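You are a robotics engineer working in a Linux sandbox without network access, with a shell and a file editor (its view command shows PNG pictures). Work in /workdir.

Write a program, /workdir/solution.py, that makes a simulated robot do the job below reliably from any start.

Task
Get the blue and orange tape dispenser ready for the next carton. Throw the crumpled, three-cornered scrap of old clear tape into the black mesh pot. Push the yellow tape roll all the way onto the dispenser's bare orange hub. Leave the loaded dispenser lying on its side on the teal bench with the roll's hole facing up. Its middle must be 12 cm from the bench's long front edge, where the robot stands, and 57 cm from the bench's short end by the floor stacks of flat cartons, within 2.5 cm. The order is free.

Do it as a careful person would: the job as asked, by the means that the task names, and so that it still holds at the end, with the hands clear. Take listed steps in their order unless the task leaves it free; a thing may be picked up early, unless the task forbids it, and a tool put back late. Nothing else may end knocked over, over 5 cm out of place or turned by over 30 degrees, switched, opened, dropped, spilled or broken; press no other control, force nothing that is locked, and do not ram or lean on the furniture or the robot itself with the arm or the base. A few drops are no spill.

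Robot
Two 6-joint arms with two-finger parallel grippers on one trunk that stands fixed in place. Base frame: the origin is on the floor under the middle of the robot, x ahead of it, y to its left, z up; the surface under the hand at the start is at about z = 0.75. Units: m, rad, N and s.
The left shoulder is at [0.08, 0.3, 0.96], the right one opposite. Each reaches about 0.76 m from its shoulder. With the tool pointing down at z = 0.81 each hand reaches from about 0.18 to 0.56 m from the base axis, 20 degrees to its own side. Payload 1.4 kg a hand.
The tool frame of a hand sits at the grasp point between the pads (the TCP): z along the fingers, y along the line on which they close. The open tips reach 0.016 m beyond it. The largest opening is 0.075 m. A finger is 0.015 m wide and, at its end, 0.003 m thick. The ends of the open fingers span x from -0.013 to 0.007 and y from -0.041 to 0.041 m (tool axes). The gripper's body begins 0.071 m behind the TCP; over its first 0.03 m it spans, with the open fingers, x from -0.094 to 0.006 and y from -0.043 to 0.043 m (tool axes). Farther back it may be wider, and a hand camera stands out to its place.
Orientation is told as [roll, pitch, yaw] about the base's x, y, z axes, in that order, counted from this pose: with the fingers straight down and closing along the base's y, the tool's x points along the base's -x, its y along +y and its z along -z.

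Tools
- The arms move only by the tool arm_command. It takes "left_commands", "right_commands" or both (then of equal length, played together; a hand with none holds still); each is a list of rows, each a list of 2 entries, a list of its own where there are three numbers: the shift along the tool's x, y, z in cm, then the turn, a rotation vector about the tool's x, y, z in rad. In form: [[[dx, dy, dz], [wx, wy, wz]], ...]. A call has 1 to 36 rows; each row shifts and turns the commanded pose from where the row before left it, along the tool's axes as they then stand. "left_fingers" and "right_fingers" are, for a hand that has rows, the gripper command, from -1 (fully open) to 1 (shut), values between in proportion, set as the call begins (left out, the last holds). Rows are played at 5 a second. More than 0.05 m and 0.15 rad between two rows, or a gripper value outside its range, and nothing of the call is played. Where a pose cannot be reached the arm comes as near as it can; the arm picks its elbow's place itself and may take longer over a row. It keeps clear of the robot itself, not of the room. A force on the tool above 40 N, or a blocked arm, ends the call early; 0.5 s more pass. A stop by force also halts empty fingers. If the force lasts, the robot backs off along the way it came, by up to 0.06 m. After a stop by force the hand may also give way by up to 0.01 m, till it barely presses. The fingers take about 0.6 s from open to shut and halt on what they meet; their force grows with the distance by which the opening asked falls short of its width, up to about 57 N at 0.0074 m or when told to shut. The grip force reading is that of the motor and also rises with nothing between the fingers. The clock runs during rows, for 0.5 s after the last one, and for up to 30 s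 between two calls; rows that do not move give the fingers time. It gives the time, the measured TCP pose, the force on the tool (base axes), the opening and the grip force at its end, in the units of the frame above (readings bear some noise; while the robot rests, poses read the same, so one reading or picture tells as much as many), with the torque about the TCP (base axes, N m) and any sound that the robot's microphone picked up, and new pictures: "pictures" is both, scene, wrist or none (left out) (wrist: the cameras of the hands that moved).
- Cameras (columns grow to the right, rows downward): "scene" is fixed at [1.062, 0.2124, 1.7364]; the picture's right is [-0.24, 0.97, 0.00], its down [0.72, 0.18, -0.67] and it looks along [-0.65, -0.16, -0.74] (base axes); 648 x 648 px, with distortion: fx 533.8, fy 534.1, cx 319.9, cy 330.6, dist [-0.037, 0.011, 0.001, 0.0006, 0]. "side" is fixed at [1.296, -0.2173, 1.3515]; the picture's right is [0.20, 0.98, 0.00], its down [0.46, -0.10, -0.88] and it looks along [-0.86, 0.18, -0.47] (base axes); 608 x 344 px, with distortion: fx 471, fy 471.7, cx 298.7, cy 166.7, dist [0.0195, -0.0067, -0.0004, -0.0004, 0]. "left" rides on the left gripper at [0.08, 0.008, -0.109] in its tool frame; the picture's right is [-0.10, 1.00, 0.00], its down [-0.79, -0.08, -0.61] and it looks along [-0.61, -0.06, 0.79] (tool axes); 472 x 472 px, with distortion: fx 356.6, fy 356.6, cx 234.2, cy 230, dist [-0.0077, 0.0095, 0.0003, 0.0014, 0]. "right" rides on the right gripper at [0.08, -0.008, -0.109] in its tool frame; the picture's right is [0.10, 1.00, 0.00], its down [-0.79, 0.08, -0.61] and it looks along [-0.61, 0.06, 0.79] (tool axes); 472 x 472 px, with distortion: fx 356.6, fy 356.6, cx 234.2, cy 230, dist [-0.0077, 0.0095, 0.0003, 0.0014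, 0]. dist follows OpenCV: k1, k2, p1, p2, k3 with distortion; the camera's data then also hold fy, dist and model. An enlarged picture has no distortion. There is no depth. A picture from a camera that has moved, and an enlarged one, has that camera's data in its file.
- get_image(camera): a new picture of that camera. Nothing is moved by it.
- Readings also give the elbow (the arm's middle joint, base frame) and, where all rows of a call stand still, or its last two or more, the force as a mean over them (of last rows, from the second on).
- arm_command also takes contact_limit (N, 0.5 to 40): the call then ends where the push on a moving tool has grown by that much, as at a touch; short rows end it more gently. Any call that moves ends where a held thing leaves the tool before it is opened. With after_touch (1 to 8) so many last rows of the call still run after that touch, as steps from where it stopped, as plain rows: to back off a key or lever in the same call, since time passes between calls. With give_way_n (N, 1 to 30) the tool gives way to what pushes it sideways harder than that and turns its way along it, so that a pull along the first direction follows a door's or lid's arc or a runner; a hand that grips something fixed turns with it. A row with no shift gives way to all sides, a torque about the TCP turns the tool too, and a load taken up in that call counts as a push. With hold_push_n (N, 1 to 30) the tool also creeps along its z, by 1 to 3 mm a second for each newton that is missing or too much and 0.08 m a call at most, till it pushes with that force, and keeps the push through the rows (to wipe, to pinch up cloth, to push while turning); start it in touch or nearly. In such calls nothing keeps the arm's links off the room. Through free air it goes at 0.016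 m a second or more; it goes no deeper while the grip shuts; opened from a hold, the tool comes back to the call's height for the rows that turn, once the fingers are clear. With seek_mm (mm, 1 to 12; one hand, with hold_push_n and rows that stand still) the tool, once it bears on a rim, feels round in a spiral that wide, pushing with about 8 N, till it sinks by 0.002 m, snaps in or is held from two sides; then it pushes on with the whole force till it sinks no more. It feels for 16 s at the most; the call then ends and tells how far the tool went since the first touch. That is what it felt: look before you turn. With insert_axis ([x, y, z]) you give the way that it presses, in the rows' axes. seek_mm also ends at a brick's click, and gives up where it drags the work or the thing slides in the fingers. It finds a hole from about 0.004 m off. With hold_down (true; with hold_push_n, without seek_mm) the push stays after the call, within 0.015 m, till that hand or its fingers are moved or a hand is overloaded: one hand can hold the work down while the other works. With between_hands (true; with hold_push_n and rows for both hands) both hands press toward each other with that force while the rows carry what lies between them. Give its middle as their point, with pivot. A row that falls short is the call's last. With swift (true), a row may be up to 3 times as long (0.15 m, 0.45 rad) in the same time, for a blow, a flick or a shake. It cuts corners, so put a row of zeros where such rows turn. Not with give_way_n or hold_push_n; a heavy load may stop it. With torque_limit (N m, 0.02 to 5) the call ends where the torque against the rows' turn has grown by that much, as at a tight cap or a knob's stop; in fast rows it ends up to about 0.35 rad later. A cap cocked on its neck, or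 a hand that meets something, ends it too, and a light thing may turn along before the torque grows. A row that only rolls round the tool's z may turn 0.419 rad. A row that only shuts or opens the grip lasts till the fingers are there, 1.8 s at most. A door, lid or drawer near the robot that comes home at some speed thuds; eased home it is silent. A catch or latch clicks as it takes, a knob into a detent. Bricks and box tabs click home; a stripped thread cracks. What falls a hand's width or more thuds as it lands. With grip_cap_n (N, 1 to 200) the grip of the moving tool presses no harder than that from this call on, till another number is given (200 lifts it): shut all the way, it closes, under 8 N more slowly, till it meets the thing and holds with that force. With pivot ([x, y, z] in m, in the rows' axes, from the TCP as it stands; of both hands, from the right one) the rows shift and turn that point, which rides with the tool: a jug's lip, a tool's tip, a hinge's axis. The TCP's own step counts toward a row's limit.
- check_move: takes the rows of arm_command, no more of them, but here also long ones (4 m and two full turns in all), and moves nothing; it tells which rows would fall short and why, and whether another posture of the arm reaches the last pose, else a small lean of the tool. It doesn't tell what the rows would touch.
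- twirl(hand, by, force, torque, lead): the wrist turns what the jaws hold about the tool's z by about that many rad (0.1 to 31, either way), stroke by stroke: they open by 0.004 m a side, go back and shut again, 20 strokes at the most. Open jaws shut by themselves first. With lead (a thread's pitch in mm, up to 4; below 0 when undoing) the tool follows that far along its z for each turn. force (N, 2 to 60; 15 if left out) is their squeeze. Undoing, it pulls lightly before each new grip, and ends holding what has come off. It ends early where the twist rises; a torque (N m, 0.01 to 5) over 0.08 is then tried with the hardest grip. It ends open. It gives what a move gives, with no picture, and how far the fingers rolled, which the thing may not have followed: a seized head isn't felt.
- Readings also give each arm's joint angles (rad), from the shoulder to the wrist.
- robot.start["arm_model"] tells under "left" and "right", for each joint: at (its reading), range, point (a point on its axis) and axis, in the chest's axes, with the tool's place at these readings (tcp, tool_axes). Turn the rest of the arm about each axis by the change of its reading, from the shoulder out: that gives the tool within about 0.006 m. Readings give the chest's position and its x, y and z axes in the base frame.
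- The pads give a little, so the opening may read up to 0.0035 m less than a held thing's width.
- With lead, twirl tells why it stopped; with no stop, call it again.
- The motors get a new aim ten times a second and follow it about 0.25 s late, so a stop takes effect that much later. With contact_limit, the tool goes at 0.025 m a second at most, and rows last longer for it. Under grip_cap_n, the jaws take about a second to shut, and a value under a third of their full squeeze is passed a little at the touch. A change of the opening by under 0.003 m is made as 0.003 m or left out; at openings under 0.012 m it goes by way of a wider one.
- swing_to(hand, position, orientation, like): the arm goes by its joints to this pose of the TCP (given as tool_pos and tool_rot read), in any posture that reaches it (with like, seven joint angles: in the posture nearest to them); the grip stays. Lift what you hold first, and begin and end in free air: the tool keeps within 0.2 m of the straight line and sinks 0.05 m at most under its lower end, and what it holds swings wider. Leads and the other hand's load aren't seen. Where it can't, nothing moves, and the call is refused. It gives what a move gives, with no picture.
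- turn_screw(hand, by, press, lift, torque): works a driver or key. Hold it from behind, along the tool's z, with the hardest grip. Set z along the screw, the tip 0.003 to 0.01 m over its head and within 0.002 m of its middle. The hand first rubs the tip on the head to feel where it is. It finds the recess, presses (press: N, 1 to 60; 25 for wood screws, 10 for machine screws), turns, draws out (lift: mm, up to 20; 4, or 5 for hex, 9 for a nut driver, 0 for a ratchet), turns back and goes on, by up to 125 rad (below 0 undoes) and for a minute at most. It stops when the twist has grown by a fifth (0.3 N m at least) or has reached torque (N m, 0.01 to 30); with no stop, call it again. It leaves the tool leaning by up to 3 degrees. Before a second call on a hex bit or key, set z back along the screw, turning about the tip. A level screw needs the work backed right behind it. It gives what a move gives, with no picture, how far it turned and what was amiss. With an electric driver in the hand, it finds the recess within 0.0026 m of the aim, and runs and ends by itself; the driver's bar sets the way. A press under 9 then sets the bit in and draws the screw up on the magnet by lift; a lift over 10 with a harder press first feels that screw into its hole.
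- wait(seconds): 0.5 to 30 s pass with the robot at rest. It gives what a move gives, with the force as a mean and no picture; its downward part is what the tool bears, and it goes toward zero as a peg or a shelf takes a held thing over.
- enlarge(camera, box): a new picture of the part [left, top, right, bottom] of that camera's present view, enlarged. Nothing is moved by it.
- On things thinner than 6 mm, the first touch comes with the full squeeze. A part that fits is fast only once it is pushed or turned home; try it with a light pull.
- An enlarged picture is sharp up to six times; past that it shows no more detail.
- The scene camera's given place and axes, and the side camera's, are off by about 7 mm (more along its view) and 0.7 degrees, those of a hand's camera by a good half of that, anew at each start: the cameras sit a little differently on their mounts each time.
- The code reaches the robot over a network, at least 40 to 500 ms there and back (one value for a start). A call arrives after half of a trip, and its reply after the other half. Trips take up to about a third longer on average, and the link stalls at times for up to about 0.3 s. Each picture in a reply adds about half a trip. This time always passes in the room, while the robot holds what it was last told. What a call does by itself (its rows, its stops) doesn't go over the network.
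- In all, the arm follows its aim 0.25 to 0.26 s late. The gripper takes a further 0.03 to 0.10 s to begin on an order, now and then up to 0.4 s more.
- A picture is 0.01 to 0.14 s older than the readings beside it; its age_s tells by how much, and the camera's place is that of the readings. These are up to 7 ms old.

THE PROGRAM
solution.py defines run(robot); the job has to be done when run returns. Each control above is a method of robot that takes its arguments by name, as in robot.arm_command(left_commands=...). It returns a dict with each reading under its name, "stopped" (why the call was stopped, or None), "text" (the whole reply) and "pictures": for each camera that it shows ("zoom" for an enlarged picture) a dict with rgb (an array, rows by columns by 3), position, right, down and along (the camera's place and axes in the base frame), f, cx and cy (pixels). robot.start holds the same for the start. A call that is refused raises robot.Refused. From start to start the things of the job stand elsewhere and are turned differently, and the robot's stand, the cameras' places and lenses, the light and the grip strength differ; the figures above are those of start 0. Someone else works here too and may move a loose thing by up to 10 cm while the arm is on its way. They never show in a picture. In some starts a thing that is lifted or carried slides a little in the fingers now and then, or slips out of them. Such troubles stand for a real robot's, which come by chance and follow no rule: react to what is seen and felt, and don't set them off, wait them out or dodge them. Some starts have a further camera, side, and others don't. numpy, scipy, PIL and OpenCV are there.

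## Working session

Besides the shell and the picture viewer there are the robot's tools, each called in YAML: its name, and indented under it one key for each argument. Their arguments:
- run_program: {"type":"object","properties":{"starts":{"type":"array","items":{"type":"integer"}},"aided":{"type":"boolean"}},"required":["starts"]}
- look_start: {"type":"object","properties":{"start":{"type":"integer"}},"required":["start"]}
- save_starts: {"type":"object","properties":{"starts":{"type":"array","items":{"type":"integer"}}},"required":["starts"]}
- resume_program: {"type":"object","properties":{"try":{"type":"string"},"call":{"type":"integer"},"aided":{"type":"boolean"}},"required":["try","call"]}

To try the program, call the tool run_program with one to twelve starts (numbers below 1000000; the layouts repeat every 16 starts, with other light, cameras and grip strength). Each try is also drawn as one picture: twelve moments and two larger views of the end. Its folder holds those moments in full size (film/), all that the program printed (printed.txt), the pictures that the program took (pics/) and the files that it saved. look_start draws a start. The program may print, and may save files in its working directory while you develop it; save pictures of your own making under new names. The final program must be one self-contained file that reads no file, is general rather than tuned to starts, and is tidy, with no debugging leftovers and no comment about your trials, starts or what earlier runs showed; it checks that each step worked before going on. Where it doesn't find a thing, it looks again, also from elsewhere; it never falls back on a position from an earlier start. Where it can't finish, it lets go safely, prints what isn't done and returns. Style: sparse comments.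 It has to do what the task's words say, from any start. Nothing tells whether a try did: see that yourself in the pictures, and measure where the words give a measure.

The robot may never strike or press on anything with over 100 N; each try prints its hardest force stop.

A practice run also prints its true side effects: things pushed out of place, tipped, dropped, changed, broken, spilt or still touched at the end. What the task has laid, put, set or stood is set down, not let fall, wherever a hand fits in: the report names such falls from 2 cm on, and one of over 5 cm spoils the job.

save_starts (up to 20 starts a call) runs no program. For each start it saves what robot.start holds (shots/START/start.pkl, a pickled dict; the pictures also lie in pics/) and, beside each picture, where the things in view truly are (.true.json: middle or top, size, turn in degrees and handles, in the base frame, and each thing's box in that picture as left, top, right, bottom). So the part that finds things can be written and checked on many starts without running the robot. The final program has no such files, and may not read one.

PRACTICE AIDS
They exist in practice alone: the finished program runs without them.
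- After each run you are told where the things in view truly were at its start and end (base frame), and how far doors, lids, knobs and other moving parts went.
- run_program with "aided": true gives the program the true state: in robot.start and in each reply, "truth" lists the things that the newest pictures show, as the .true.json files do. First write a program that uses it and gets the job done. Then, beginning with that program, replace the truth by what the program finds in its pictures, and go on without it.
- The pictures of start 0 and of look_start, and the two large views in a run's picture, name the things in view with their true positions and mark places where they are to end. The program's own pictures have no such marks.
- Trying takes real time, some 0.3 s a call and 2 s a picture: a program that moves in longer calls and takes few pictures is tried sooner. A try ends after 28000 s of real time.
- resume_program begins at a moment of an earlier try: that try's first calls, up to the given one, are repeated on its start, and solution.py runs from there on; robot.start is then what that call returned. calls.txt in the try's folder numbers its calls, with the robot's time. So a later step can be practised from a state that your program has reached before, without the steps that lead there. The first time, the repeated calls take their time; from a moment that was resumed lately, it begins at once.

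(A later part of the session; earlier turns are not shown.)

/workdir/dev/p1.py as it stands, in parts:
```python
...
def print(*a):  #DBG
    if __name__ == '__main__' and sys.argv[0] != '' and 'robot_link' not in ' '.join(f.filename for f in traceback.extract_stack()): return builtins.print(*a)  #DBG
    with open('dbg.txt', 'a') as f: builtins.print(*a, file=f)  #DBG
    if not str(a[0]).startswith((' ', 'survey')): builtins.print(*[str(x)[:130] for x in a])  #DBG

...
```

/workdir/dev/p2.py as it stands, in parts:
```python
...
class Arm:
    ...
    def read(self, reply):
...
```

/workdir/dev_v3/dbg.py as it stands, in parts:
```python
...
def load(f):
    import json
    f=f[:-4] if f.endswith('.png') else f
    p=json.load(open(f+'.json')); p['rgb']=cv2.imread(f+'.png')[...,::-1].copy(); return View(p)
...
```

run_program:
  starts: [212,213,214,215,216,217,218,219,220,221,222,223]

```text
start 212: the program ran to its end; ended at 176 s after 70 calls; force stops 0; side effects: none; picture: runs/021_start212/film.png
truly, at the start (base frame, m): crumpled tape scrap middle [0.306, 0.021, 0.755], turned 15.0 degrees; pen pot top [0.485, -0.169, 0.754], turned -56.0 degrees; tape hub middle [0.443, 0.049, 0.773], turned to -0.1 degrees (shut 0.0, open 360.0); tape dispenser middle [0.454, 0.024, 0.78], turned 118.0 degrees; teal bench mat top [0.43, 0.12, 0.75], turned -90.0 degrees; new tape roll middle [0.45, 0.2, 0.774], turned -90.0 degrees; pen pot middle [0.485, -0.169, 0.799], turned -56.0 degrees; marker pen middle [0.5, 0.45, 0.759], turned -90.0 degrees; sleeve offcut middle [0.605, -0.36, 0.751], turned -90.0 degrees; sleeve offcut middle [0.632, -0.298, 0.75], turned -89.0 degrees; sleeve offcut middle [0.63, -0.289, 0.747], turned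 -90.0 degrees; sleeve offcut middle [0.635, -0.246, 0.747], turned -90.0 degrees; sleeve offcut middle [0.649, -0.345, 0.747], turned -90.0 degrees; tape brake middle [0.402, 0.027, 0.78], turned to -0.0 degrees (shut 0.0, open 7.0); sleeve offcut middle [0.671, -0.244, 0.747], turned -90.0 degrees; pressure roller middle [0.509, -0.004, 0.78], turned to 0.0 degrees (shut 0.0, open 360.0)
truly, at the end (base frame, m): crumpled tape scrap middle [0.486, -0.17, 0.772], turned 92.0 degrees; pen pot top [0.485, -0.169, 0.754], turned -56.0 degrees; tape hub middle [0.354, 0.08, 0.773], turned to 4.4 degrees (shut 0.0, open 360.0); tape dispenser middle [0.366, 0.056, 0.78], turned 122.0 degrees; teal bench mat top [0.43, 0.12, 0.75], turned -90.0 degrees; marker pen middle [0.5, 0.45, 0.759], turned -90.0 degrees; pen pot middle [0.485, -0.169, 0.799], turned -56.0 degrees; sleeve offcut middle [0.605, -0.36, 0.751], turned -90.0 degrees; sleeve snippet middle [0.608, 0.536, 0.751], turned -90.0 degrees
truly, parts that move: tape hub turns from 0 (shut) to 360 (open) degrees: -0.1 at the start, -0.1 to 4.5 on the way, 4.4 at the end; tape brake turns from 0 (shut) to 7 (open) degrees: -0 at the start, -0 to -0 on the way, -0 at the end; pressure roller turns from 0 (shut) to 360 (open) degrees: 0 at the start, 0 to 0.1 on the way, 0.1 at the end
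STEP bin_scrap
STEP place_dispenser
STEP load_roll
Done.

start 213: the program ran to its end; ended at 172 s after 70 calls; force stops 0; side effects: none; picture: runs/021_start213/film.png
truly, at the start (base frame, m): crumpled tape scrap middle [0.243, -0.209, 0.755], turned -67.0 degrees; pen pot top [0.374, -0.239, 0.754], turned 117.0 degrees; tape hub middle [0.491, 0.065, 0.773], turned to -0.0 degrees (shut 0.0, open 360.0); tape dispenser middle [0.503, 0.041, 0.78], turned 120.0 degrees; teal bench mat top [0.38, 0.12, 0.75], turned -90.0 degrees; pen pot middle [0.374, -0.239, 0.799], turned 117.0 degrees; new tape roll middle [0.4, 0.2, 0.774], turned -90.0 degrees; marker pen middle [0.45, 0.45, 0.759], turned -90.0 degrees; sleeve offcut middle [0.555, -0.36, 0.751], turned -90.0 degrees; sleeve offcut middle [0.582, -0.298, 0.75], turned -89.0 degrees; sleeve offcut middle [0.58, -0.289, 0.747], turned -90.0 degrees; sleeve offcut middle [0.585, -0.246, 0.747], turned -90.0 degrees; sleeve offcut middle [0.599, -0.345, 0.747], turned -90.0 degrees; sleeve offcut middle [0.621, -0.244, 0.747], turned -90.0 degrees; tape brake middle [0.452, 0.041, 0.78], turned to -0.0 degrees (shut 0.0, open 7.0); sleeve snippet middle [0.558, 0.536, 0.751], turned -90.0 degrees
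truly, at the end (base frame, m): crumpled tape scrap middle [0.375, -0.239, 0.772], turned 119.0 degrees; pen pot top [0.374, -0.239, 0.754], turned 117.0 degrees; tape hub middle [0.301, 0.075, 0.773], turned to 1.7 degrees (shut 0.0, open 360.0); tape dispenser middle [0.316, 0.052, 0.78], turned 127.0 degrees; teal bench mat top [0.38, 0.12, 0.75], turned -90.0 degrees; marker pen middle [0.45, 0.45, 0.759], turned -90.0 degrees; pen pot middle [0.374, -0.239, 0.799], turned 117.0 degrees; sleeve snippet middle [0.558, 0.536, 0.751], turned -90.0 degrees; sleeve offcut middle [0.555, -0.36, 0.751], turned -90.0 degrees; sleeve offcut middle [0.599, -0.345, 0.747], turned -90.0 degrees; sleeve offcut middle [0.582, -0.298, 0.75], turned -89.0 degrees; sleeve offcut middle [0.58, -0.289, 0.747], turned -90.0 degrees
truly, parts that move: tape hub turns from 0 (shut) to 360 (open) degrees: -0 at the start, -0 to 2.5 on the way, 1.7 at the end; tape brake turns from 0 (shut) to 7 (open) degrees: -0 at the start, -0 to -0 on the way, -0 at the end; pressure roller turns from 0 (shut) to 360 (open) degrees: 0 at the start, -0.1 to 0 on the way, -0.1 at the end
STEP bin_scrap
STEP place_dispenser
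STEP load_roll
Done.

start 214: the program ran to its end; ended at 168 s after 81 calls; force stops 0; side effects: none; picture: runs/021_start214/film.png
truly, at the start (base frame, m): crumpled tape scrap middle [0.368, -0.251, 0.755], turned -49.0 degrees; pen pot top [0.522, -0.236, 0.754], turned -142.0 degrees; tape hub middle [0.437, -0.03, 0.773], turned to -0.1 degrees (shut 0.0, open 360.0); tape dispenser middle [0.448, -0.055, 0.78], turned 118.0 degrees; teal bench mat top [0.43, 0.02, 0.75], turned -90.0 degrees; pen pot middle [0.522, -0.236, 0.799], turned -142.0 degrees; marker pen middle [0.5, 0.35, 0.759], turned -90.0 degrees; new tape roll middle [0.45, 0.1, 0.774], turned -90.0 degrees; pressure roller middle [0.503, -0.083, 0.78], turned to 0.0 degrees (shut 0.0, open 360.0); tape brake middle [0.396, -0.052, 0.78], turned to -0.0 degrees (shut 0.0, open 7.0); sleeve offcut middle [0.635, -0.346, 0.747], turned -90.0 degrees; sleeve offcut middle [0.63, -0.389, 0.747], turned -90.0 degrees; sleeve offcut middle [0.632, -0.398, 0.75], turned -89.0 degrees; sleeve offcut middle [0.605, -0.46, 0.751], turned -90.0 degrees; sleeve offcut middle [0.671, -0.344, 0.747], turned -90.0 degrees; sleeve offcut middle [0.663, -0.206, 0.745], turned -90.0 degrees
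truly, at the end (base frame, m): crumpled tape scrap middle [0.521, -0.236, 0.772], turned -106.0 degrees; pen pot top [0.522, -0.236, 0.754], turned -142.0 degrees; tape hub middle [0.356, -0.021, 0.773], turned to 2.3 degrees (shut 0.0, open 360.0); tape dispenser middle [0.367, -0.045, 0.78], turned 119.0 degrees; teal bench mat top [0.43, 0.02, 0.75], turned -90.0 degrees; marker pen middle [0.5, 0.35, 0.759], turned -90.0 degrees; pen pot middle [0.522, -0.236, 0.799], turned -142.0 degrees; sleeve offcut middle [0.605, -0.46, 0.751], turned -90.0 degrees
truly, parts that move: tape hub turns from 0 (shut) to 360 (open) degrees: -0.1 at the start, -0.1 to 4.7 on the way, 2.3 at the end; pressure roller turns from 0 (shut) to 360 (open) degrees: 0 at the start, -0.1 to 0 on the way, -0.1 at the end; tape brake turns from 0 (shut) to 7 (open) degrees: -0 at the start, -0 to -0 on the way, -0 at the end
STEP bin_scrap
STEP place_dispenser
STEP load_roll
the left hand was stopped: stopped in row 6 (left hand): the held thing left the tool; the commanded pose is now the measured one
STEP load_roll
Done.

start 215: the program ran to its end; ended at 163 s after 71 calls; force stops 0; side effects: none; picture: runs/021_start215/film.png
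truly, at the start (base frame, m): crumpled tape scrap middle [0.368, -0.253, 0.755], turned 127.0 degrees; pen pot top [0.51, -0.286, 0.754], turned -6.0 degrees; tape hub middle [0.46, -0.029, 0.773], turned to -0.1 degrees (shut 0.0, open 360.0); tape dispenser middle [0.471, -0.054, 0.78], turned 118.0 degrees; teal bench mat top [0.43, 0.02, 0.75], turned -90.0 degrees; pen pot middle [0.51, -0.286, 0.799], turned -6.0 degrees; marker pen middle [0.5, 0.35, 0.759], turned -90.0 degrees; new tape roll middle [0.45, 0.1, 0.774], turned -90.0 degrees; tape brake middle [0.419, -0.051, 0.78], turned to -0.0 degrees (shut 0.0, open 7.0); pressure roller middle [0.526, -0.082, 0.78], turned to 0.0 degrees (shut 0.0, open 360.0); sleeve offcut middle [0.635, -0.346, 0.747], turned -90.0 degrees; sleeve offcut middle [0.63, -0.389, 0.747], turned -90.0 degrees; sleeve snippet middle [0.608, 0.436, 0.751], turned -90.0 degrees; sleeve offcut middle [0.632, -0.398, 0.75], turned -89.0 degrees; sleeve offcut middle [0.605, -0.46, 0.751], turned -90.0 degrees; sleeve offcut middle [0.671, -0.344, 0.747], turned -90.0 degrees
truly, at the end (base frame, m): crumpled tape scrap middle [0.513, -0.289, 0.772], turned -152.0 degrees; pen pot top [0.51, -0.286, 0.754], turned -6.0 degrees; tape hub middle [0.356, -0.024, 0.773], turned to 3.4 degrees (shut 0.0, open 360.0); tape dispenser middle [0.37, -0.047, 0.78], turned 126.0 degrees; teal bench mat top [0.43, 0.02, 0.75], turned -90.0 degrees; marker pen middle [0.5, 0.35, 0.759], turned -90.0 degrees; pen pot middle [0.51, -0.286, 0.799], turned -6.0 degrees; sleeve offcut middle [0.605, -0.46, 0.751], turned -90.0 degrees; sleeve snippet middle [0.608, 0.436, 0.751], turned -90.0 degrees
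truly, parts that move: tape hub turns from 0 (shut) to 360 (open) degrees: -0.1 at the start, -0.1 to 4.4 on the way, 3.4 at the end; tape brake turns from 0 (shut) to 7 (open) degrees: -0 at the start, -0 to -0 on the way, -0 at the end; pressure roller turns from 0 (shut) to 360 (open) degrees: 0 at the start, -0.2 to 0 on the way, 0 at the end
STEP bin_scrap
STEP place_dispenser
STEP load_roll
Done.

start 216: the program ran to its end; ended at 167 s after 70 calls; force stops 0; side effects: none; picture: runs/021_start216/film.png
truly, at the start (base frame, m): crumpled tape scrap middle [0.289, -0.009, 0.755], turned 146.0 degrees; pen pot top [0.457, -0.248, 0.754], turned 166.0 degrees; tape hub middle [0.514, 0.028, 0.773], turned to -0.1 degrees (shut 0.0, open 360.0); tape dispenser middle [0.525, 0.003, 0.78], turned 118.0 degrees; teal bench mat top [0.43, 0.12, 0.75], turned -90.0 degrees; pen pot middle [0.457, -0.248, 0.799], turned 166.0 degrees; new tape roll middle [0.45, 0.2, 0.774], turned -90.0 degrees; marker pen middle [0.5, 0.45, 0.759], turned -90.0 degrees; sleeve offcut middle [0.605, -0.36, 0.751], turned -90.0 degrees; sleeve offcut middle [0.632, -0.298, 0.75], turned -89.0 degrees; sleeve offcut middle [0.63, -0.289, 0.747], turned -90.0 degrees; sleeve offcut middle [0.635, -0.246, 0.747], turned -90.0 degrees; sleeve offcut middle [0.649, -0.345, 0.747], turned -90.0 degrees; sleeve offcut middle [0.671, -0.244, 0.747], turned -90.0 degrees; tape brake middle [0.473, 0.006, 0.78], turned to -0.0 degrees (shut 0.0, open 7.0); sleeve snippet middle [0.608, 0.536, 0.751], turned -90.0 degrees
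truly, at the end (base frame, m): crumpled tape scrap middle [0.456, -0.249, 0.781], turned 81.0 degrees; pen pot top [0.457, -0.248, 0.754], turned 166.0 degrees; tape hub middle [0.362, 0.088, 0.773], turned to -0.9 degrees (shut 0.0, open 360.0); tape dispenser middle [0.373, 0.063, 0.78], turned 118.0 degrees; teal bench mat top [0.43, 0.12, 0.75], turned -90.0 degrees; marker pen middle [0.5, 0.45, 0.759], turned -90.0 degrees; pen pot middle [0.457, -0.248, 0.799], turned 166.0 degrees; sleeve offcut middle [0.605, -0.36, 0.751], turned -90.0 degrees
truly, parts that move: tape hub turns from 0 (shut) to 360 (open) degrees: -0.1 at the start, -1.1 to -0.1 on the way, -0.9 at the end; tape brake turns from 0 (shut) to 7 (open) degrees: -0 at the start, -0 to -0 on the way, -0 at the end; pressure roller turns from 0 (shut) to 360 (open) degrees: 0 at the start, 0 to 0.1 on the way, 0.1 at the end
STEP bin_scrap
STEP place_dispenser
STEP load_roll
Done.

start 217: the program ran to its end; ended at 151 s after 69 calls; force stops 0; side effects: none; picture: runs/021_start217/film.png
truly, at the start (base frame, m): crumpled tape scrap middle [0.38, -0.093, 0.755], turned 14.0 degrees; pen pot top [0.476, -0.134, 0.754], turned 7.0 degrees; tape hub middle [0.531, 0.045, 0.773], turned to -0.1 degrees (shut 0.0, open 360.0); tape dispenser middle [0.542, 0.02, 0.78], turned 118.0 degrees; teal bench mat top [0.43, 0.12, 0.75], turned -90.0 degrees; new tape roll middle [0.45, 0.2, 0.774], turned -90.0 degrees; pen pot middle [0.476, -0.134, 0.799], turned 7.0 degrees; marker pen middle [0.5, 0.45, 0.759], turned -90.0 degrees; sleeve offcut middle [0.605, -0.36, 0.751], turned -90.0 degrees; sleeve offcut middle [0.632, -0.298, 0.75], turned -89.0 degrees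; sleeve offcut middle [0.63, -0.289, 0.747], turned -90.0 degrees; sleeve offcut middle [0.635, -0.246, 0.747], turned -90.0 degrees; sleeve offcut middle [0.649, -0.345, 0.747], turned -90.0 degrees; tape brake middle [0.49, 0.023, 0.78], turned to -0.0 degrees (shut 0.0, open 7.0); sleeve offcut middle [0.671, -0.244, 0.747], turned -90.0 degrees; sleeve snippet middle [0.608, 0.536, 0.751], turned -90.0 degrees
truly, at the end (base frame, m): crumpled tape scrap middle [0.478, -0.131, 0.773], turned 95.0 degrees; pen pot top [0.476, -0.134, 0.754], turned 7.0 degrees; tape hub middle [0.356, 0.087, 0.773], turned to 5.0 degrees (shut 0.0, open 360.0); tape dispenser middle [0.367, 0.062, 0.78], turned 118.0 degrees; teal bench mat top [0.43, 0.12, 0.75], turned -90.0 degrees; marker pen middle [0.5, 0.45, 0.759], turned -90.0 degrees; sleeve snippet middle [0.608, 0.536, 0.751], turned -90.0 degrees
truly, parts that move: tape hub turns from 0 (shut) to 360 (open) degrees: -0.1 at the start, -0.1 to 6.3 on the way, 5 at the end; tape brake turns from 0 (shut) to 7 (open) degrees: -0 at the start, -0 to -0 on the way, -0 at the end; pressure roller turns from 0 (shut) to 360 (open) degrees: 0 at the start, 0 to 0.1 on the way, 0.1 at the end
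STEP bin_scrap
STEP place_dispenser
STEP load_roll
Done.

start 218: the program ran to its end; ended at 152 s after 70 calls; force stops 0; side effects: none; picture: runs/021_start218/film.png
truly, at the start (base frame, m): crumpled tape scrap middle [0.359, -0.073, 0.755], turned 77.0 degrees; pen pot top [0.48, -0.238, 0.754], turned -96.0 degrees; tape hub middle [0.54, -0.009, 0.773], turned to 0.0 degrees (shut 0.0, open 360.0); tape dispenser middle [0.552, -0.034, 0.78], turned 120.0 degrees; teal bench mat top [0.43, 0.07, 0.75], turned -90.0 degrees; pen pot middle [0.48, -0.238, 0.799], turned -96.0 degrees; marker pen middle [0.5, 0.4, 0.759], turned -90.0 degrees; new tape roll middle [0.45, 0.15, 0.774], turned -90.0 degrees; sleeve offcut middle [0.605, -0.41, 0.751], turned -90.0 degrees; sleeve offcut middle [0.63, -0.339, 0.747], turned -90.0 degrees; sleeve offcut middle [0.632, -0.348, 0.75], turned -89.0 degrees; sleeve offcut middle [0.635, -0.296, 0.747], turned -90.0 degrees; sleeve offcut middle [0.649, -0.395, 0.747], turned -90.0 degrees; tape brake middle [0.5, -0.032, 0.78], turned to -0.0 degrees (shut 0.0, open 7.0); sleeve offcut middle [0.671, -0.294, 0.747], turned -90.0 degrees; sleeve offcut middle [0.663, -0.156, 0.745], turned -90.0 degrees
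truly, at the end (base frame, m): crumpled tape scrap middle [0.479, -0.239, 0.78], turned 86.0 degrees; pen pot top [0.48, -0.238, 0.754], turned -96.0 degrees; tape hub middle [0.354, 0.041, 0.773], turned to -1.2 degrees (shut 0.0, open 360.0); tape dispenser middle [0.369, 0.018, 0.78], turned 126.0 degrees; teal bench mat top [0.43, 0.07, 0.75], turned -90.0 degrees; marker pen middle [0.5, 0.4, 0.759], turned -90.0 degrees; pen pot middle [0.48, -0.238, 0.799], turned -96.0 degrees
truly, parts that move: tape hub turns from 0 (shut) to 360 (open) degrees: 0 at the start, -1.6 to 1.2 on the way, -1.2 at the end; tape brake turns from 0 (shut) to 7 (open) degrees: -0 at the start, -0 to -0 on the way, -0 at the end; pressure roller turns from 0 (shut) to 360 (open) degrees: 0 at the start, 0 to 0 on the way, 0 at the end
STEP bin_scrap
STEP place_dispenser
STEP load_roll
Done.

start 219: the program ran to its end; ended at 146 s after 70 calls; force stops 0; side effects: none; picture: runs/021_start219/film.png
truly, at the start (base frame, m): crumpled tape scrap middle [0.439, -0.148, 0.755], turned 91.0 degrees; pen pot top [0.461, -0.241, 0.754], turned 83.0 degrees; tape hub middle [0.488, 0.002, 0.773], turned to -0.1 degrees (shut 0.0, open 360.0); tape dispenser middle [0.499, -0.023, 0.78], turned 118.0 degrees; teal bench mat top [0.48, 0.07, 0.75], turned -90.0 degrees; pen pot middle [0.461, -0.241, 0.799], turned 83.0 degrees; new tape roll middle [0.5, 0.15, 0.774], turned -90.0 degrees; marker pen middle [0.55, 0.4, 0.759], turned -90.0 degrees; tape brake middle [0.447, -0.02, 0.78], turned to -0.0 degrees (shut 0.0, open 7.0); sleeve offcut middle [0.655, -0.41, 0.751], turned -90.0 degrees; pressure roller middle [0.554, -0.051, 0.78], turned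 to 0.0 degrees (shut 0.0, open 360.0); sleeve offcut middle [0.68, -0.339, 0.747], turned -90.0 degrees; sleeve offcut middle [0.682, -0.348, 0.75], turned -89.0 degrees; sleeve offcut middle [0.685, -0.296, 0.747], turned -90.0 degrees; sleeve offcut middle [0.699, -0.395, 0.747], turned -90.0 degrees; sleeve snippet middle [0.658, 0.486, 0.751], turned -90.0 degrees
truly, at the end (base frame, m): crumpled tape scrap middle [0.46, -0.242, 0.78], turned 83.0 degrees; pen pot top [0.461, -0.241, 0.754], turned 83.0 degrees; tape hub middle [0.406, 0.035, 0.773], turned to 3.2 degrees (shut 0.0, open 360.0); tape dispenser middle [0.418, 0.01, 0.78], turned 120.0 degrees; teal bench mat top [0.48, 0.07, 0.75], turned -90.0 degrees; pen pot middle [0.461, -0.241, 0.799], turned 83.0 degrees; marker pen middle [0.55, 0.4, 0.759], turned -90.0 degrees
truly, parts that move: tape hub turns from 0 (shut) to 360 (open) degrees: -0.1 at the start, -0.1 to 4.7 on the way, 3.2 at the end; tape brake turns from 0 (shut) to 7 (open) degrees: -0 at the start, -0 to -0 on the way, -0 at the end; pressure roller turns from 0 (shut) to 360 (open) degrees: 0 at the start, -0.2 to 0 on the way, -0.1 at the end
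STEP bin_scrap
STEP place_dispenser
STEP load_roll
Done.

start 220: the program ran to its end; ended at 173 s after 80 calls; force stops 1, the hardest at 40 N; side effects: none; picture: runs/021_start220/film.png
truly, at the start (base frame, m): crumpled tape scrap middle [0.321, -0.084, 0.755], turned 30.0 degrees; pen pot top [0.344, -0.228, 0.754], turned 14.0 degrees; tape hub middle [0.49, -0.006, 0.773], turned to 0.0 degrees (shut 0.0, open 360.0); tape dispenser middle [0.502, -0.031, 0.78], turned 120.0 degrees; teal bench mat top [0.38, 0.07, 0.75], turned -90.0 degrees; pen pot middle [0.344, -0.228, 0.799], turned 14.0 degrees; marker pen middle [0.45, 0.4, 0.759], turned -90.0 degrees; new tape roll middle [0.4, 0.15, 0.774], turned -90.0 degrees; sleeve offcut middle [0.555, -0.41, 0.751], turned -90.0 degrees; sleeve offcut middle [0.58, -0.339, 0.747], turned -90.0 degrees; sleeve offcut middle [0.582, -0.348, 0.75], turned -89.0 degrees; sleeve offcut middle [0.585, -0.296, 0.747], turned -90.0 degrees; sleeve offcut middle [0.599, -0.395, 0.747], turned -90.0 degrees; sleeve offcut middle [0.621, -0.294, 0.747], turned -90.0 degrees; sleeve snippet middle [0.558, 0.486, 0.751], turned -90.0 degrees; sleeve offcut middle [0.613, -0.156, 0.745], turned -90.0 degrees
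truly, at the end (base frame, m): crumpled tape scrap middle [0.338, -0.235, 0.774], turned -106.0 degrees; pen pot top [0.344, -0.228, 0.754], turned 15.0 degrees; tape hub middle [0.303, 0.028, 0.773], turned to -10.1 degrees (shut 0.0, open 360.0); tape dispenser middle [0.315, 0.004, 0.78], turned 122.0 degrees; teal bench mat top [0.38, 0.07, 0.75], turned -90.0 degrees; marker pen middle [0.45, 0.4, 0.759], turned -90.0 degrees; pen pot middle [0.344, -0.228, 0.799], turned 15.0 degrees; sleeve offcut middle [0.555, -0.41, 0.751], turned -90.0 degrees; sleeve snippet middle [0.558, 0.486, 0.751], turned -90.0 degrees; sleeve offcut middle [0.582, -0.348, 0.75], turned -89.0 degrees; sleeve offcut middle [0.599, -0.395, 0.747], turned -90.0 degrees; sleeve offcut middle [0.58, -0.339, 0.747], turned -90.0 degrees
truly, parts that move: tape hub turns from 0 (shut) to 360 (open) degrees: 0 at the start, -10.2 to 0 on the way, -10.1 at the end; tape brake turns from 0 (shut) to 7 (open) degrees: -0 at the start, -0 to -0 on the way, -0 at the end; pressure roller turns from 0 (shut) to 360 (open) degrees: 0 at the start, 0 to 0.3 on the way, 0.2 at the end
STEP bin_scrap
STEP place_dispenser
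STEP load_roll
the left hand was stopped: stopped in row 6 (left hand): the force on the tool passed its limit at 40 N (the readings are from aft
STEP press_roll
Done.

start 221: the program ran to its end; ended at 151 s after 71 calls; force stops 0; side effects: none; picture: runs/021_start221/film.png
truly, at the start (base frame, m): crumpled tape scrap middle [0.277, -0.072, 0.755], turned -139.0 degrees; pen pot top [0.477, -0.203, 0.754], turned -85.0 degrees; tape hub middle [0.441, -0.04, 0.773], turned to -0.1 degrees (shut 0.0, open 360.0); tape dispenser middle [0.452, -0.065, 0.78], turned 118.0 degrees; teal bench mat top [0.38, 0.02, 0.75], turned -90.0 degrees; marker pen middle [0.45, 0.35, 0.759], turned -90.0 degrees; pen pot middle [0.477, -0.203, 0.799], turned -85.0 degrees; new tape roll middle [0.4, 0.1, 0.774], turned -90.0 degrees; sleeve offcut middle [0.585, -0.346, 0.747], turned -90.0 degrees; sleeve offcut middle [0.58, -0.389, 0.747], turned -90.0 degrees; sleeve snippet middle [0.558, 0.436, 0.751], turned -90.0 degrees; sleeve offcut middle [0.582, -0.398, 0.75], turned -89.0 degrees; pressure roller middle [0.507, -0.093, 0.78], turned to 0.0 degrees (shut 0.0, open 360.0); sleeve offcut middle [0.555, -0.46, 0.751], turned -90.0 degrees; tape brake middle [0.4, -0.062, 0.78], turned to -0.0 degrees (shut 0.0, open 7.0); sleeve offcut middle [0.621, -0.344, 0.747], turned -90.0 degrees
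truly, at the end (base frame, m): crumpled tape scrap middle [0.472, -0.201, 0.774], turned -172.0 degrees; pen pot top [0.477, -0.203, 0.754], turned -84.0 degrees; tape hub middle [0.305, -0.02, 0.773], turned to -0.8 degrees (shut 0.0, open 360.0); tape dispenser middle [0.317, -0.044, 0.78], turned 122.0 degrees; teal bench mat top [0.38, 0.02, 0.75], turned -90.0 degrees; marker pen middle [0.45, 0.35, 0.759], turned -90.0 degrees; sleeve offcut middle [0.555, -0.46, 0.751], turned -90.0 degrees; sleeve snippet middle [0.558, 0.436, 0.751], turned -90.0 degrees; pen pot middle [0.477, -0.203, 0.799], turned -84.0 degrees; sleeve offcut middle [0.582, -0.398, 0.75], turned -89.0 degrees; sleeve offcut middle [0.58, -0.389, 0.747], turned -90.0 degrees; sleeve offcut middle [0.599, -0.445, 0.747], turned -90.0 degrees; sleeve offcut middle [0.585, -0.346, 0.747], turned -90.0 degrees
truly, parts that move: tape hub turns from 0 (shut) to 360 (open) degrees: -0.1 at the start, -1.7 to 3.3 on the way, -0.8 at the end; pressure roller turns from 0 (shut) to 360 (open) degrees: 0 at the start, -0.1 to 0 on the way, -0.1 at the end; tape brake turns from 0 (shut) to 7 (open) degrees: -0 at the start, -0 to -0 on the way, -0 at the end
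STEP bin_scrap
STEP place_dispenser
STEP load_roll
Done.

start 222: the program ran to its end; ended at 159 s after 69 calls; force stops 0; side effects: none; picture: runs/021_start222/film.png
truly, at the start (base frame, m): crumpled tape scrap middle [0.363, -0.192, 0.755], turned 142.0 degrees; pen pot top [0.488, -0.255, 0.754], turned 111.0 degrees; tape hub middle [0.504, 0.073, 0.773], turned to -0.1 degrees (shut 0.0, open 360.0); tape dispenser middle [0.515, 0.048, 0.78], turned 118.0 degrees; teal bench mat top [0.43, 0.12, 0.75], turned -90.0 degrees; pen pot middle [0.488, -0.255, 0.799], turned 111.0 degrees; new tape roll middle [0.45, 0.2, 0.774], turned -90.0 degrees; marker pen middle [0.5, 0.45, 0.759], turned -90.0 degrees; sleeve offcut middle [0.605, -0.36, 0.751], turned -90.0 degrees; sleeve offcut middle [0.632, -0.298, 0.75], turned -89.0 degrees; sleeve offcut middle [0.63, -0.289, 0.747], turned -90.0 degrees; tape brake middle [0.463, 0.051, 0.78], turned to -0.0 degrees (shut 0.0, open 7.0); sleeve offcut middle [0.635, -0.246, 0.747], turned -90.0 degrees; sleeve offcut middle [0.649, -0.345, 0.747], turned -90.0 degrees; sleeve offcut middle [0.671, -0.244, 0.747], turned -90.0 degrees; sleeve snippet middle [0.608, 0.536, 0.751], turned -90.0 degrees
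truly, at the end (base frame, m): crumpled tape scrap middle [0.486, -0.251, 0.771], turned 23.0 degrees; pen pot top [0.488, -0.255, 0.754], turned 111.0 degrees; tape hub middle [0.354, 0.076, 0.773], turned to 5.5 degrees (shut 0.0, open 360.0); tape dispenser middle [0.367, 0.052, 0.78], turned 122.0 degrees; teal bench mat top [0.43, 0.12, 0.75], turned -90.0 degrees; marker pen middle [0.5, 0.45, 0.759], turned -90.0 degrees; pen pot middle [0.488, -0.255, 0.799], turned 111.0 degrees; sleeve snippet middle [0.608, 0.536, 0.751], turned -90.0 degrees
truly, parts that move: tape hub turns from 0 (shut) to 360 (open) degrees: -0.1 at the start, -0.1 to 6 on the way, 5.5 at the end; tape brake turns from 0 (shut) to 7 (open) degrees: -0 at the start, -0 to -0 on the way, -0 at the end; pressure roller turns from 0 (shut) to 360 (open) degrees: 0 at the start, 0 to 0.2 on the way, 0.2 at the end
STEP bin_scrap
STEP place_dispenser
STEP load_roll
Done.

start 223: the program ran to its end; ended at 151 s after 70 calls; force stops 0; side effects: none; picture: runs/021_start223/film.png
truly, at the start (base frame, m): crumpled tape scrap middle [0.339, -0.092, 0.755], turned 96.0 degrees; pen pot top [0.498, -0.168, 0.754], turned -78.0 degrees; tape hub middle [0.415, 0.056, 0.773], turned to -0.1 degrees (shut 0.0, open 360.0); tape dispenser middle [0.426, 0.031, 0.78], turned 118.0 degrees; teal bench mat top [0.38, 0.12, 0.75], turned -90.0 degrees; new tape roll middle [0.4, 0.2, 0.774], turned -90.0 degrees; pen pot middle [0.498, -0.168, 0.799], turned -78.0 degrees; marker pen middle [0.45, 0.45, 0.759], turned -90.0 degrees; sleeve offcut middle [0.555, -0.36, 0.751], turned -90.0 degrees; sleeve offcut middle [0.582, -0.298, 0.75], turned -89.0 degrees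; sleeve offcut middle [0.58, -0.289, 0.747], turned -90.0 degrees; sleeve offcut middle [0.585, -0.246, 0.747], turned -90.0 degrees; sleeve offcut middle [0.599, -0.345, 0.747], turned -90.0 degrees; sleeve offcut middle [0.621, -0.244, 0.747], turned -90.0 degrees; tape brake middle [0.374, 0.034, 0.78], turned to -0.0 degrees (shut 0.0, open 7.0); sleeve snippet middle [0.558, 0.536, 0.751], turned -90.0 degrees
truly, at the end (base frame, m): crumpled tape scrap middle [0.497, -0.17, 0.782], turned 81.0 degrees; pen pot top [0.498, -0.168, 0.754], turned -78.0 degrees; tape hub middle [0.306, 0.084, 0.773], turned to 7.8 degrees (shut 0.0, open 360.0); tape dispenser middle [0.318, 0.059, 0.78], turned 119.0 degrees; teal bench mat top [0.38, 0.12, 0.75], turned -90.0 degrees; marker pen middle [0.45, 0.45, 0.759], turned -90.0 degrees; sleeve snippet middle [0.558, 0.536, 0.751], turned -90.0 degrees; sleeve offcut middle [0.555, -0.36, 0.751], turned -90.0 degrees; new tape roll middle [0.307, 0.084, 0.781], turned -87.0 degrees
truly, parts that move: tape hub turns from 0 (shut) to 360 (open) degrees: -0.1 at the start, -0.1 to 9.1 on the way, 7.8 at the end; tape brake turns from 0 (shut) to 7 (open) degrees: -0 at the start, -0 to -0 on the way, -0 at the end; pressure roller turns from 0 (shut) to 360 (open) degrees: 0 at the start, -0.4 to 0 on the way, -0.4 at the end
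STEP bin_scrap
STEP place_dispenser
STEP load_roll
Done.
```

```bash
cd /workdir; python ends.py 021 | cut -c1-250; sed -n '/STEP load/,$p' runs/021_start220/dbg.txt | grep -v "ring \|yaw\|pot\|scrap" | cut -c1-260
```

```text
start212 pot ['0.55'] in [163, 184, 150, 180] bottom [(' -1.4  -1.2 -16.7', '0.2', '0.17')] left ['-0.6', '-13.3'] seat ['12.5 0.59']
start213 pot ['0.66'] in [374, 161, 84, 161] bottom [(' -1.9  -0.8 -17.6', '0.2', '0.17')] left ['-2.4', '-9.8'] seat ['12.5 0.59']
start214 pot ['0.67'] in [135, 105, 275, 103] bottom [(' -1.   -0.8 -17.5', '0.1', '0.18')] left ['0.2', '-9.'] seat ['12.9 0.61']
start215 pot ['0.43'] in [307, 368, 230, 364] bottom [(' -1.9  -0.2 -15.2', '0.2', '0.17')] left ['0.3', '-10.8'] seat ['11.7 0.66']
start216 pot ['0.69'] in [323, 24, 145, 24] bottom [(' -1.1   0.3 -18.1', '0.1', '0.17')] left ['-0.5', '-0.3'] seat ['12.9 0.5']
start217 pot ['0.64'] in [242, 111, 93, 92] bottom [(' -1.3  -0.3 -16. ', '0.3', '0.2')] left ['-0.5', '-7.3'] seat ['12.6 0.55']
start218 pot ['0.55'] in [359, 96, 154, 96] bottom [(' -2.8  -1.1 -14.9', '0.3', '0.19')] left ['0.6', '-9.5'] seat ['11.2 0.64']
start219 pot ['0.62'] in [367, 24, 103, 20] bottom [(' -0.8  -1.6 -15.6', '0.1', '0.19')] left ['1.2', '-9.5'] seat ['11.2 0.65']
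start220 pot ['0.68'] in [202, 309, 254, 307] bottom [(' -1.5  -0.7 -15.4', '0.3', '0.17')] left ['-4.9', '-12.1'] seat ['11.5 0.58']
start221 pot ['0.51'] in [80, 161, 244, 154] bottom [(' -2.8  -0.2 -15.2', '0.3', '0.10')] left ['-0.1', '-7.9'] seat ['12.5 0.52']
start222 pot ['0.4'] in [113, 232, 222, 227] bottom [(' -1.4  -1.1 -16.2', '0.3', '0.17')] left ['-0.', '-12.8'] seat ['12.6 0.49']
start223 pot ['0.44'] in [20, 169, 72, 168] bottom [(' -0.2  -1.5 -15.6', '0.1', '0.17')] left ['0.4', '-6.6'] seat ['12.2 0.5']
STEP load_roll
  plan the roll 0.34 ['left', 1.0] [-14, -14] [(0, np.float64(0.0)), (0, np.float64(0.0))]
   move left 109.6 [0.2989 0.0726 0.864 ] miss [-0.3 -0.3  1.2] [-0.2  0.1 -0. ] f [0.3, 0.2, 1.9] op 0.0399
     sighted off [1.8 3.1 3.5]
   move left 112.3 [0.3953 0.195  0.8972] miss [-0.6  1.1 -1.1] [ 0.2 -0.   0.2] f [2.3, -0.3, 2.0] op 0.0399
     sighted off [ 1.7 -3.8  3.4]
   move left 113.9 [0.3941 0.1915 0.8403] miss [-3.4  1.4 -1.4] [-0.   0.3 -0. ] f [-2.3, 0.3, 0.3] op 0.0399
     sighted off [-0.4 -2.3  1.2]
   move left 115.6 [0.3966 0.1881 0.8035] miss [-0.5  0.3  0.6] [-0.  -0.1 -0.1] f [-0.3, 0.8, 2.0] op 0.0399
   grip left 117.2 0 -> 0.0128 59.0 [0.3962 0.1882 0.8031] 
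     held [0.3927 0.1449 0.806 ] [0.5 0.2] 0.65 in tool [ -6.9 -42.9  -2.8]
   move left 119.1 [0.3937 0.1893 0.8686] miss [-2.5  1.2 -2. ] [ 0.   0.2 -0.1] f [-0.5, 0.2, -3.4] op 0.0128
     held [0.3907 0.1462 0.8716] [0.8 0.2] 0.66 in tool [ -7.4 -42.7  -3.1]
   move left 121.6 [0.3284 0.0508 0.8681] miss [-0.9  0.6 -0.2] [0.1 0.3 0.1] f [-5.0, 3.9, -2.5] op 0.0128
     held [0.3257 0.0075 0.8708] [ 0.3 -0.1] 0.65 in tool [ -7.5 -42.7  -3. ]
     past the roll [ 0.3 -1.2  3.3] [0.48, 0.48, 0.12, 0.48, 0.48]
   move left 124.6 [0.3063 0.086  0.8525] miss [-0.9  1.1 -0.6] [ 0.2 -0.2 -0. ] f [0.1, -1.7, 1.0] op 0.0128
     held [0.3038 0.0436 0.8614] [6.2 7.4] 0.66 in tool [ -7.2 -42.6  -3.1]
   move left 128.8 [0.297  0.0742 0.8299] miss [-1.4  0.5 -0.3] [-0.1  0.  -0. ] f [1.6, -0.8, -0.1] op 0.0128
     held [0.2942 0.0308 0.8332] [-0.2  0.2] 0.67 in tool [ -7.5 -42.8  -3.3]
     roll bottom [ -1.5  -0.7 -15.4] 0.3 hub inside 0.17916666666666667
   move left 130.2 [0.2956 0.0756 0.8185] miss [-1.5  1.4 -2.2] [0.  0.2 0.1] f [0.8, -0.5, 0.0] op 0.0128
   grip left 131.8 0.032 -> 0.0317 0.1 [0.2955 0.0757 0.8185] 
   move left 133.3 [0.2938 0.078  0.848 ] miss [-1.8  2.4 -0.5] [0.1 0.2 0.1] f [-0.8, 0.4, -1.1] op 0.0317
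     left behind [  0.5   0.5 -12.1]
  plan the roll on its hub 0.47 ['left', [0.469, 0.883, 0.0]] [-118] [(0, np.float64(0.0))]
   move left 137.9 [0.2826 0.0091 0.9021] miss [-1.6 -0.2  0.5] [-0.5 -0.   0.2] f [2.2, -2.9, 2.4] op 0.0725
     sighted off [ 2.5  3.8 -6.1]
   move left 139.8 [0.306  0.0522 0.8387] miss [-1.4  0.2  0.2] [-0.2  0.  -0.1] f [-0.3, -0.4, 1.8] op 0.0725
   move left 141.2 [0.3064 0.0539 0.8285] miss [-0.9  1.9  4.9] [0.2 0.  0. ] f [-0.6, -1.1, 5.5] op 0.0725
the left hand was stopped: stopped in row 6 (left hand): the force on the tool passed its limit at 40 N (the readings are from after the stop); the commanded pose is now the measured one
   move left 148.8 [0.2189 0.4884 0.9543] miss [-0.9 -1.6 -5.7] [-0.3  0.7 -0. ] f [-3.1, -6.3, -2.2] op 0.0725
survey 148.8 79.0
   move left 153.6 [0.2805 0.0376 0.9871] miss [-0.6  0.4 -4.5] [-0.   0.7  0.2] f [-4.9, 4.7, -3.4] op 0.0725
   move left 157.3 [0.2187 0.4859 0.9546] miss [-1.1 -4.1 -5.4] [-0.9  0.6  0.6] f [-2.6, -4.5, -1.7] op 0.0725
STEP press_roll
  plan the roll on its hub 0.55 ['left', [0.684, 0.729, 0.0]] [47] [(0, np.float64(0.0))]
   move left 161.1 [0.3132 0.0523 0.8852] miss [-0.3 -1.2 -4.9] [-0.3  0.4  0. ] f [3.5, -2.3, 0.5] op 0.0725
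     sighted off [-4.5 -2.8  0.8]
   move left 162.6 [0.3084 0.0504 0.8307] miss [-0.6 -0.2 -3.2] [-0.3  0.4  0. ] f [1.5, 0.2, 2.5] op 0.0725
   move left 163.8 [0.3072 0.0505 0.826 ] miss [-1.8 -0.2  7.1] [-0.3  0.4  0. ] f [0.2, 2.0, 8.9] op 0.0725
   push left 165.5 [0.3078 0.052  0.8253] f [-3.5, 3.4, 13.5]
   push left 167.3 [0.3077 0.0506 0.8263] f [1.3, 0.0, 3.0]
   move left 168.9 [0.3065 0.0513 0.8871] miss [-2.6  0.6 -3.7] [-0.   0.7  0.2] f [0.6, -0.7, -2.8] op 0.0725
     sighted off [0.5 0.3 0.7]
     seat 11.5 0.58 0.3
   move left 172.1 [0.218  0.4884 0.956 ] miss [-1.8 -1.6 -4. ] [-0.2  1.  -0.2] f [-3.4, -5.2, -3.1] op 0.0725
survey 172.1 79.0
Done.
```

View /workdir/v/a.png

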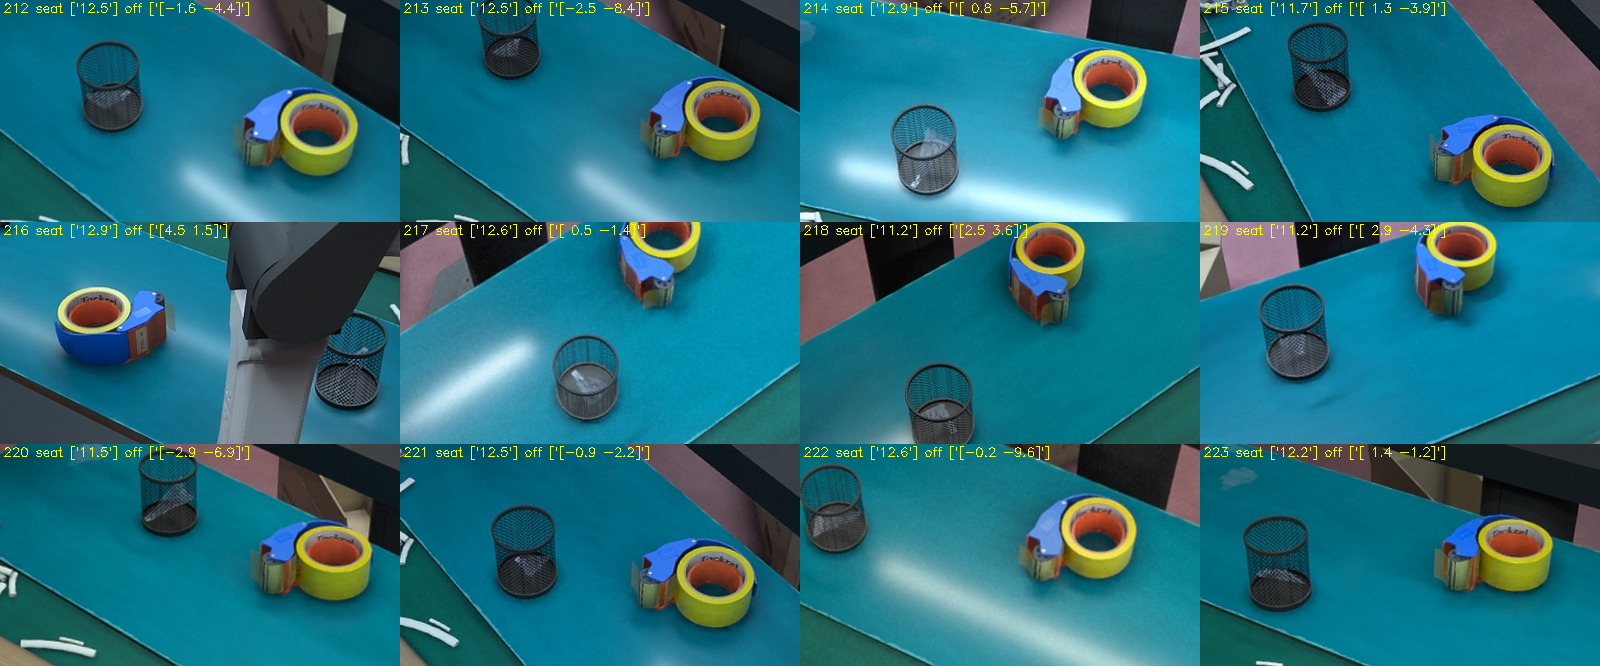

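```bash
cd /workdir && grep -n "force on the tool" runs/021_start220/calls.txt | cut -c1-600; python - <<'E'
import pickle,numpy as np
L=pickle.load(open('runs/021_start220/log.pkl','rb'))
for i,r in enumerate(L):
    if r.get('stopped'):
        for q in L[i-2:i+1]: print({k:v for k,v in q.items() if k.startswith('left') or k in('time','stopped')})
        print(r['text'])
E
sed -n 64,70p runs/021_start220/calls.txt | cut -c1-900; grep -h "push left" runs/021*/dbg.txt runs/018*/dbg.txt | awk 'NR%1==0' | cut -c1-100 | head -50
```

```text
{'stopped': None, 'time': 139.8, 'left_tool_pos': [0.315, 0.0579, 0.8318], 'left_tool_rot': [-0.054, 0.028, -1.976], 'left_ft_force': [-0.3, -0.4, 1.8], 'left_wrist_torque': [-0.02, 0.02, 0.08], 'left_opening': 0.0725, 'left_gripper_force': 0.0, 'left_joint angles': [0.871, 0.553, 0.0, 1.726, 0.922, 1.571, -1.103], 'left_elbow': [0.162, 0.178, 1.185], "left joints allow a turn about the tool's z of": [0.873, -3.316]}
{'stopped': None, 'time': 141.2, 'left_tool_pos': [0.3153, 0.0597, 0.8212], 'left_tool_rot': [-0.057, 0.035, -1.974], 'left_ft_force': [-0.6, -1.1, 5.5], 'left_wrist_torque': [-0.13, 0.0, -0.02], 'left_opening': 0.0725, 'left_gripper_force': 0.2, 'left_joint angles': [0.869, 0.574, 0.0, 1.742, 0.892, 1.576, -1.103], 'left_elbow': [0.165, 0.1749, 1.1822], "left joints allow a turn about the tool's z of": [0.873, -3.316]}
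{'stopped': 'stopped in row 6 (left hand): the force on the tool passed its limit at 40 N (the readings are from after the stop); the commanded pose is now the measured one', 'time': 143.2, 'left_tool_pos': [0.3143, 0.0605, 0.8205], 'left_tool_rot': [-0.054, 0.033, -1.972], 'left_ft_force': [-0.5, -0.3, 1.8], 'left_wrist_torque': [0.05, 0.06, 0.07], 'left_opening': 0.0725, 'left_gripper_force': 0.1, 'left_joint angles': [0.871, 0.569, 0.0, 1.754, 0.881, 1.576, -1.101], 'left_elbow': [0.1641, 0.1761, 1.182], "left joints allow a turn about the tool's z of": [0.873, -3.316]}
time: 143.2
left_tool_pos: [0.3143, 0.0605, 0.8205]
left_tool_rot: [-0.054, 0.033, -1.972]
left_ft_force: [-0.5, -0.3, 1.8]
left_wrist_torque: [0.05, 0.06, 0.07]
left_opening: 0.0725
left_gripper_force: 0.1
left_joint angles: [0.871, 0.569, 0.0, 1.754, 0.881, 1.576, -1.101]
left_elbow: [0.1641, 0.1761, 1.182]
right_tool_pos: [0.2262, -0.5022, 0.9629]
right_tool_rot: [-0.007, -0.018, -0.808]
right_ft_force: [0.4, -0.5, 0.7]
right_wrist_torque: [-0.04, 0.01, 0.03]
right_opening: 0.0334
right_gripper_force: 0.0
right_joint angles: [-0.869, 0.113, 0.0, 1.772, 1.239, 1.576, -0.061]
right_elbow: [0.092, -0.338, 1.2221]
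left joints allow a turn about the tool's z of: [0.873, -3.316]
chest position: [-0.0002, -0.0, 0.9601]
chest axes: [[1.0, 0.0, 0.0], [0.0, 1.0, 0.0], [0.0, 0.0, 1.0]]
heard: snap
stops so far: 1, the hardest at 40 N
stopped in row 6 (left hand): the force on the tool passed its limit at 40 N (the readings are from after the stop); the commanded pose is now the measured one
64 139.8 s arm_command
65 141.2 s arm_command
66 143.2 s arm_command
67 148.8 s arm_command
68 148.9 s enlarge
69 149.5 s enlarge
70 153.6 s arm_command
   push left 164.4 [0.3558 0.1001 0.8241] f [1.4, -1.5, 13.5]
   push left 166.6 [0.3566 0.0998 0.8261] f [3.4, -3.3, 1.0]
   push left 160.1 [0.3005 0.0982 0.8241] f [-0.7, -0.1, 11.9]
   push left 162.2 [0.301  0.0979 0.8254] f [2.4, -2.6, 1.5]
   push left 158.5 [ 0.3569 -0.0006  0.8223] f [-0.8, 0.3, 11.0]
   push left 160.3 [ 0.3576 -0.0032  0.8262] f [2.8, -2.9, 0.8]
   push left 151.6 [ 0.3544 -0.0033  0.8202] f [-0.6, -0.1, 12.4]
   push left 153.6 [ 0.3557 -0.0038  0.8224] f [-1.0, 0.3, 2.6]
   push left 157.9 [0.3765 0.1121 0.8221] f [-1.2, -0.1, 12.8]
   push left 159.9 [0.3759 0.1097 0.8239] f [-0.9, 0.8, 2.3]
   push left 140.5 [0.3647 0.1086 0.821 ] f [-1.3, 0.6, 12.8]
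   push left 142.3 [0.3656 0.1085 0.8228] f [-2.0, 2.2, 0.7]
   push left 144.1 [0.3595 0.0667 0.8176] f [1.0, 0.2, 11.6]
   push left 146.0 [0.3599 0.065  0.8207] f [-1.5, 1.9, 2.4]
   push left 138.4 [0.4098 0.0596 0.8181] f [-2.7, 1.4, 11.4]
   push left 140.2 [0.4106 0.0573 0.8221] f [1.8, -0.9, 1.1]
   push left 165.5 [0.3078 0.052  0.8253] f [-3.5, 3.4, 13.5]
   push left 167.3 [0.3077 0.0506 0.8263] f [1.3, 0.0, 3.0]
   push left 140.9 [ 0.3037 -0.0067  0.8208] f [-0.7, -0.8, 12.4]
   push left 142.7 [ 0.3042 -0.007   0.8243] f [3.1, -5.2, 1.0]
   push left 150.8 [0.361  0.1    0.8225] f [1.6, -0.1, 11.9]
   push left 152.7 [0.3606 0.0982 0.8251] f [0.7, -1.1, 2.2]
   push left 141.2 [0.3    0.1003 0.8203] f [-0.7, -0.3, 13.2]
   push left 143.1 [0.301  0.1013 0.8218] f [-0.9, 1.1, 1.6]
   push left 137.8 [0.3588 0.1107 0.8226] f [-0.9, 0.4, 11.5]
   push left 139.6 [0.3583 0.1085 0.8245] f [-5.0, 1.9, 1.4]
   push left 137.5 [0.3514 0.0927 0.8225] f [1.5, -0.9, 12.9]
   push left 139.3 [0.3525 0.0928 0.8241] f [1.3, -1.0, 0.8]
   push left 145.2 [0.3573 0.0465 0.8202] f [-0.7, 0.9, 13.7]
   push left 147.0 [0.3584 0.0467 0.8228] f [5.2, -4.3, 0.5]
   push left 133.1 [0.4122 0.0553 0.816 ] f [-2.9, 1.4, 11.5]
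   push left 134.8 [0.4142 0.0542 0.8194] f [2.2, -0.5, 3.2]
   push left 163.7 [0.307  0.0517 0.8253] f [1.4, -1.4, 12.8]
   push left 165.7 [0.308  0.0517 0.827 ] f [0.8, 0.3, 0.2]
   push left 138.2 [0.3572 0.094  0.8229] f [1.3, -1.5, 13.0]
   push left 140.1 [0.3582 0.0936 0.8245] f [3.9, -2.4, 1.8]
   push left 137.7 [0.3064 0.0965 0.8212] f [1.2, -1.6, 12.2]
   push left 139.5 [0.3071 0.0969 0.8231] f [1.1, -2.2, 1.2]
   push left 137.4 [0.3595 0.0558 0.82  ] f [-0.3, 0.0, 13.4]
   push left 139.2 [0.3605 0.0566 0.8224] f [-2.1, 2.4, 0.9]
   push left 152.8 [0.3566 0.047  0.8217] f [-2.6, 2.4, 12.4]
   push left 154.6 [0.3576 0.0474 0.8239] f [3.6, -3.6, 2.2]
   push left 140.7 [0.3553 0.0481 0.8189] f [0.0, -0.4, 13.5]
   push left 142.4 [0.3565 0.0489 0.8212] f [0.6, 0.0, 1.6]
   push left 199.9 [0.3767 0.049  0.82  ] f [0.8, -1.7, 12.7]
   push left 201.9 [0.3797 0.0481 0.8236] f [1.1, -1.6, 2.8]
```

```bash
cd /workdir && python - <<'E'
import pickle,glob,re
for d in sorted(glob.glob('runs/018*')+glob.glob('runs/021*')+glob.glob('runs/020*')):
    L=pickle.load(open(d+'/log.pkl','rb')); t=open(d+'/dbg.txt').read()
    out=[]
    for r in L:
        if 'heard' in r:
            m=re.search(r'(\w+) (left|right) %s '%r['time'],t)
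            out.append((r['time'],r['heard'],m and m[1]))
    print(d[5:],out)
E
```

```text
018_start200 []
018_start201 []
018_start202 []
018_start203 [(133.1, 'snap', 'push')]
018_start204 [(81.1, 'thud', 'grip')]
018_start205 []
018_start206 []
018_start207 []
018_start208 [(68.2, 'thud', 'grip')]
018_start209 []
018_start210 [(71.8, 'thud', 'grip')]
018_start211 []
020_start200 []
020_start201 []
020_start202 []
020_start203 []
020_start204 []
020_start206 []
020_start207 []
020_start208 [(150.2, 'thud', 'move')]
021_start212 []
021_start213 []
021_start214 []
021_start215 [(151.6, 'snap', 'push')]
021_start216 []
021_start217 []
021_start218 [(144.1, 'snap', 'push')]
021_start219 [(138.4, 'snap', 'push')]
021_start220 [(143.2, 'snap', None)]
021_start221 []
021_start222 []
021_start223 []
```

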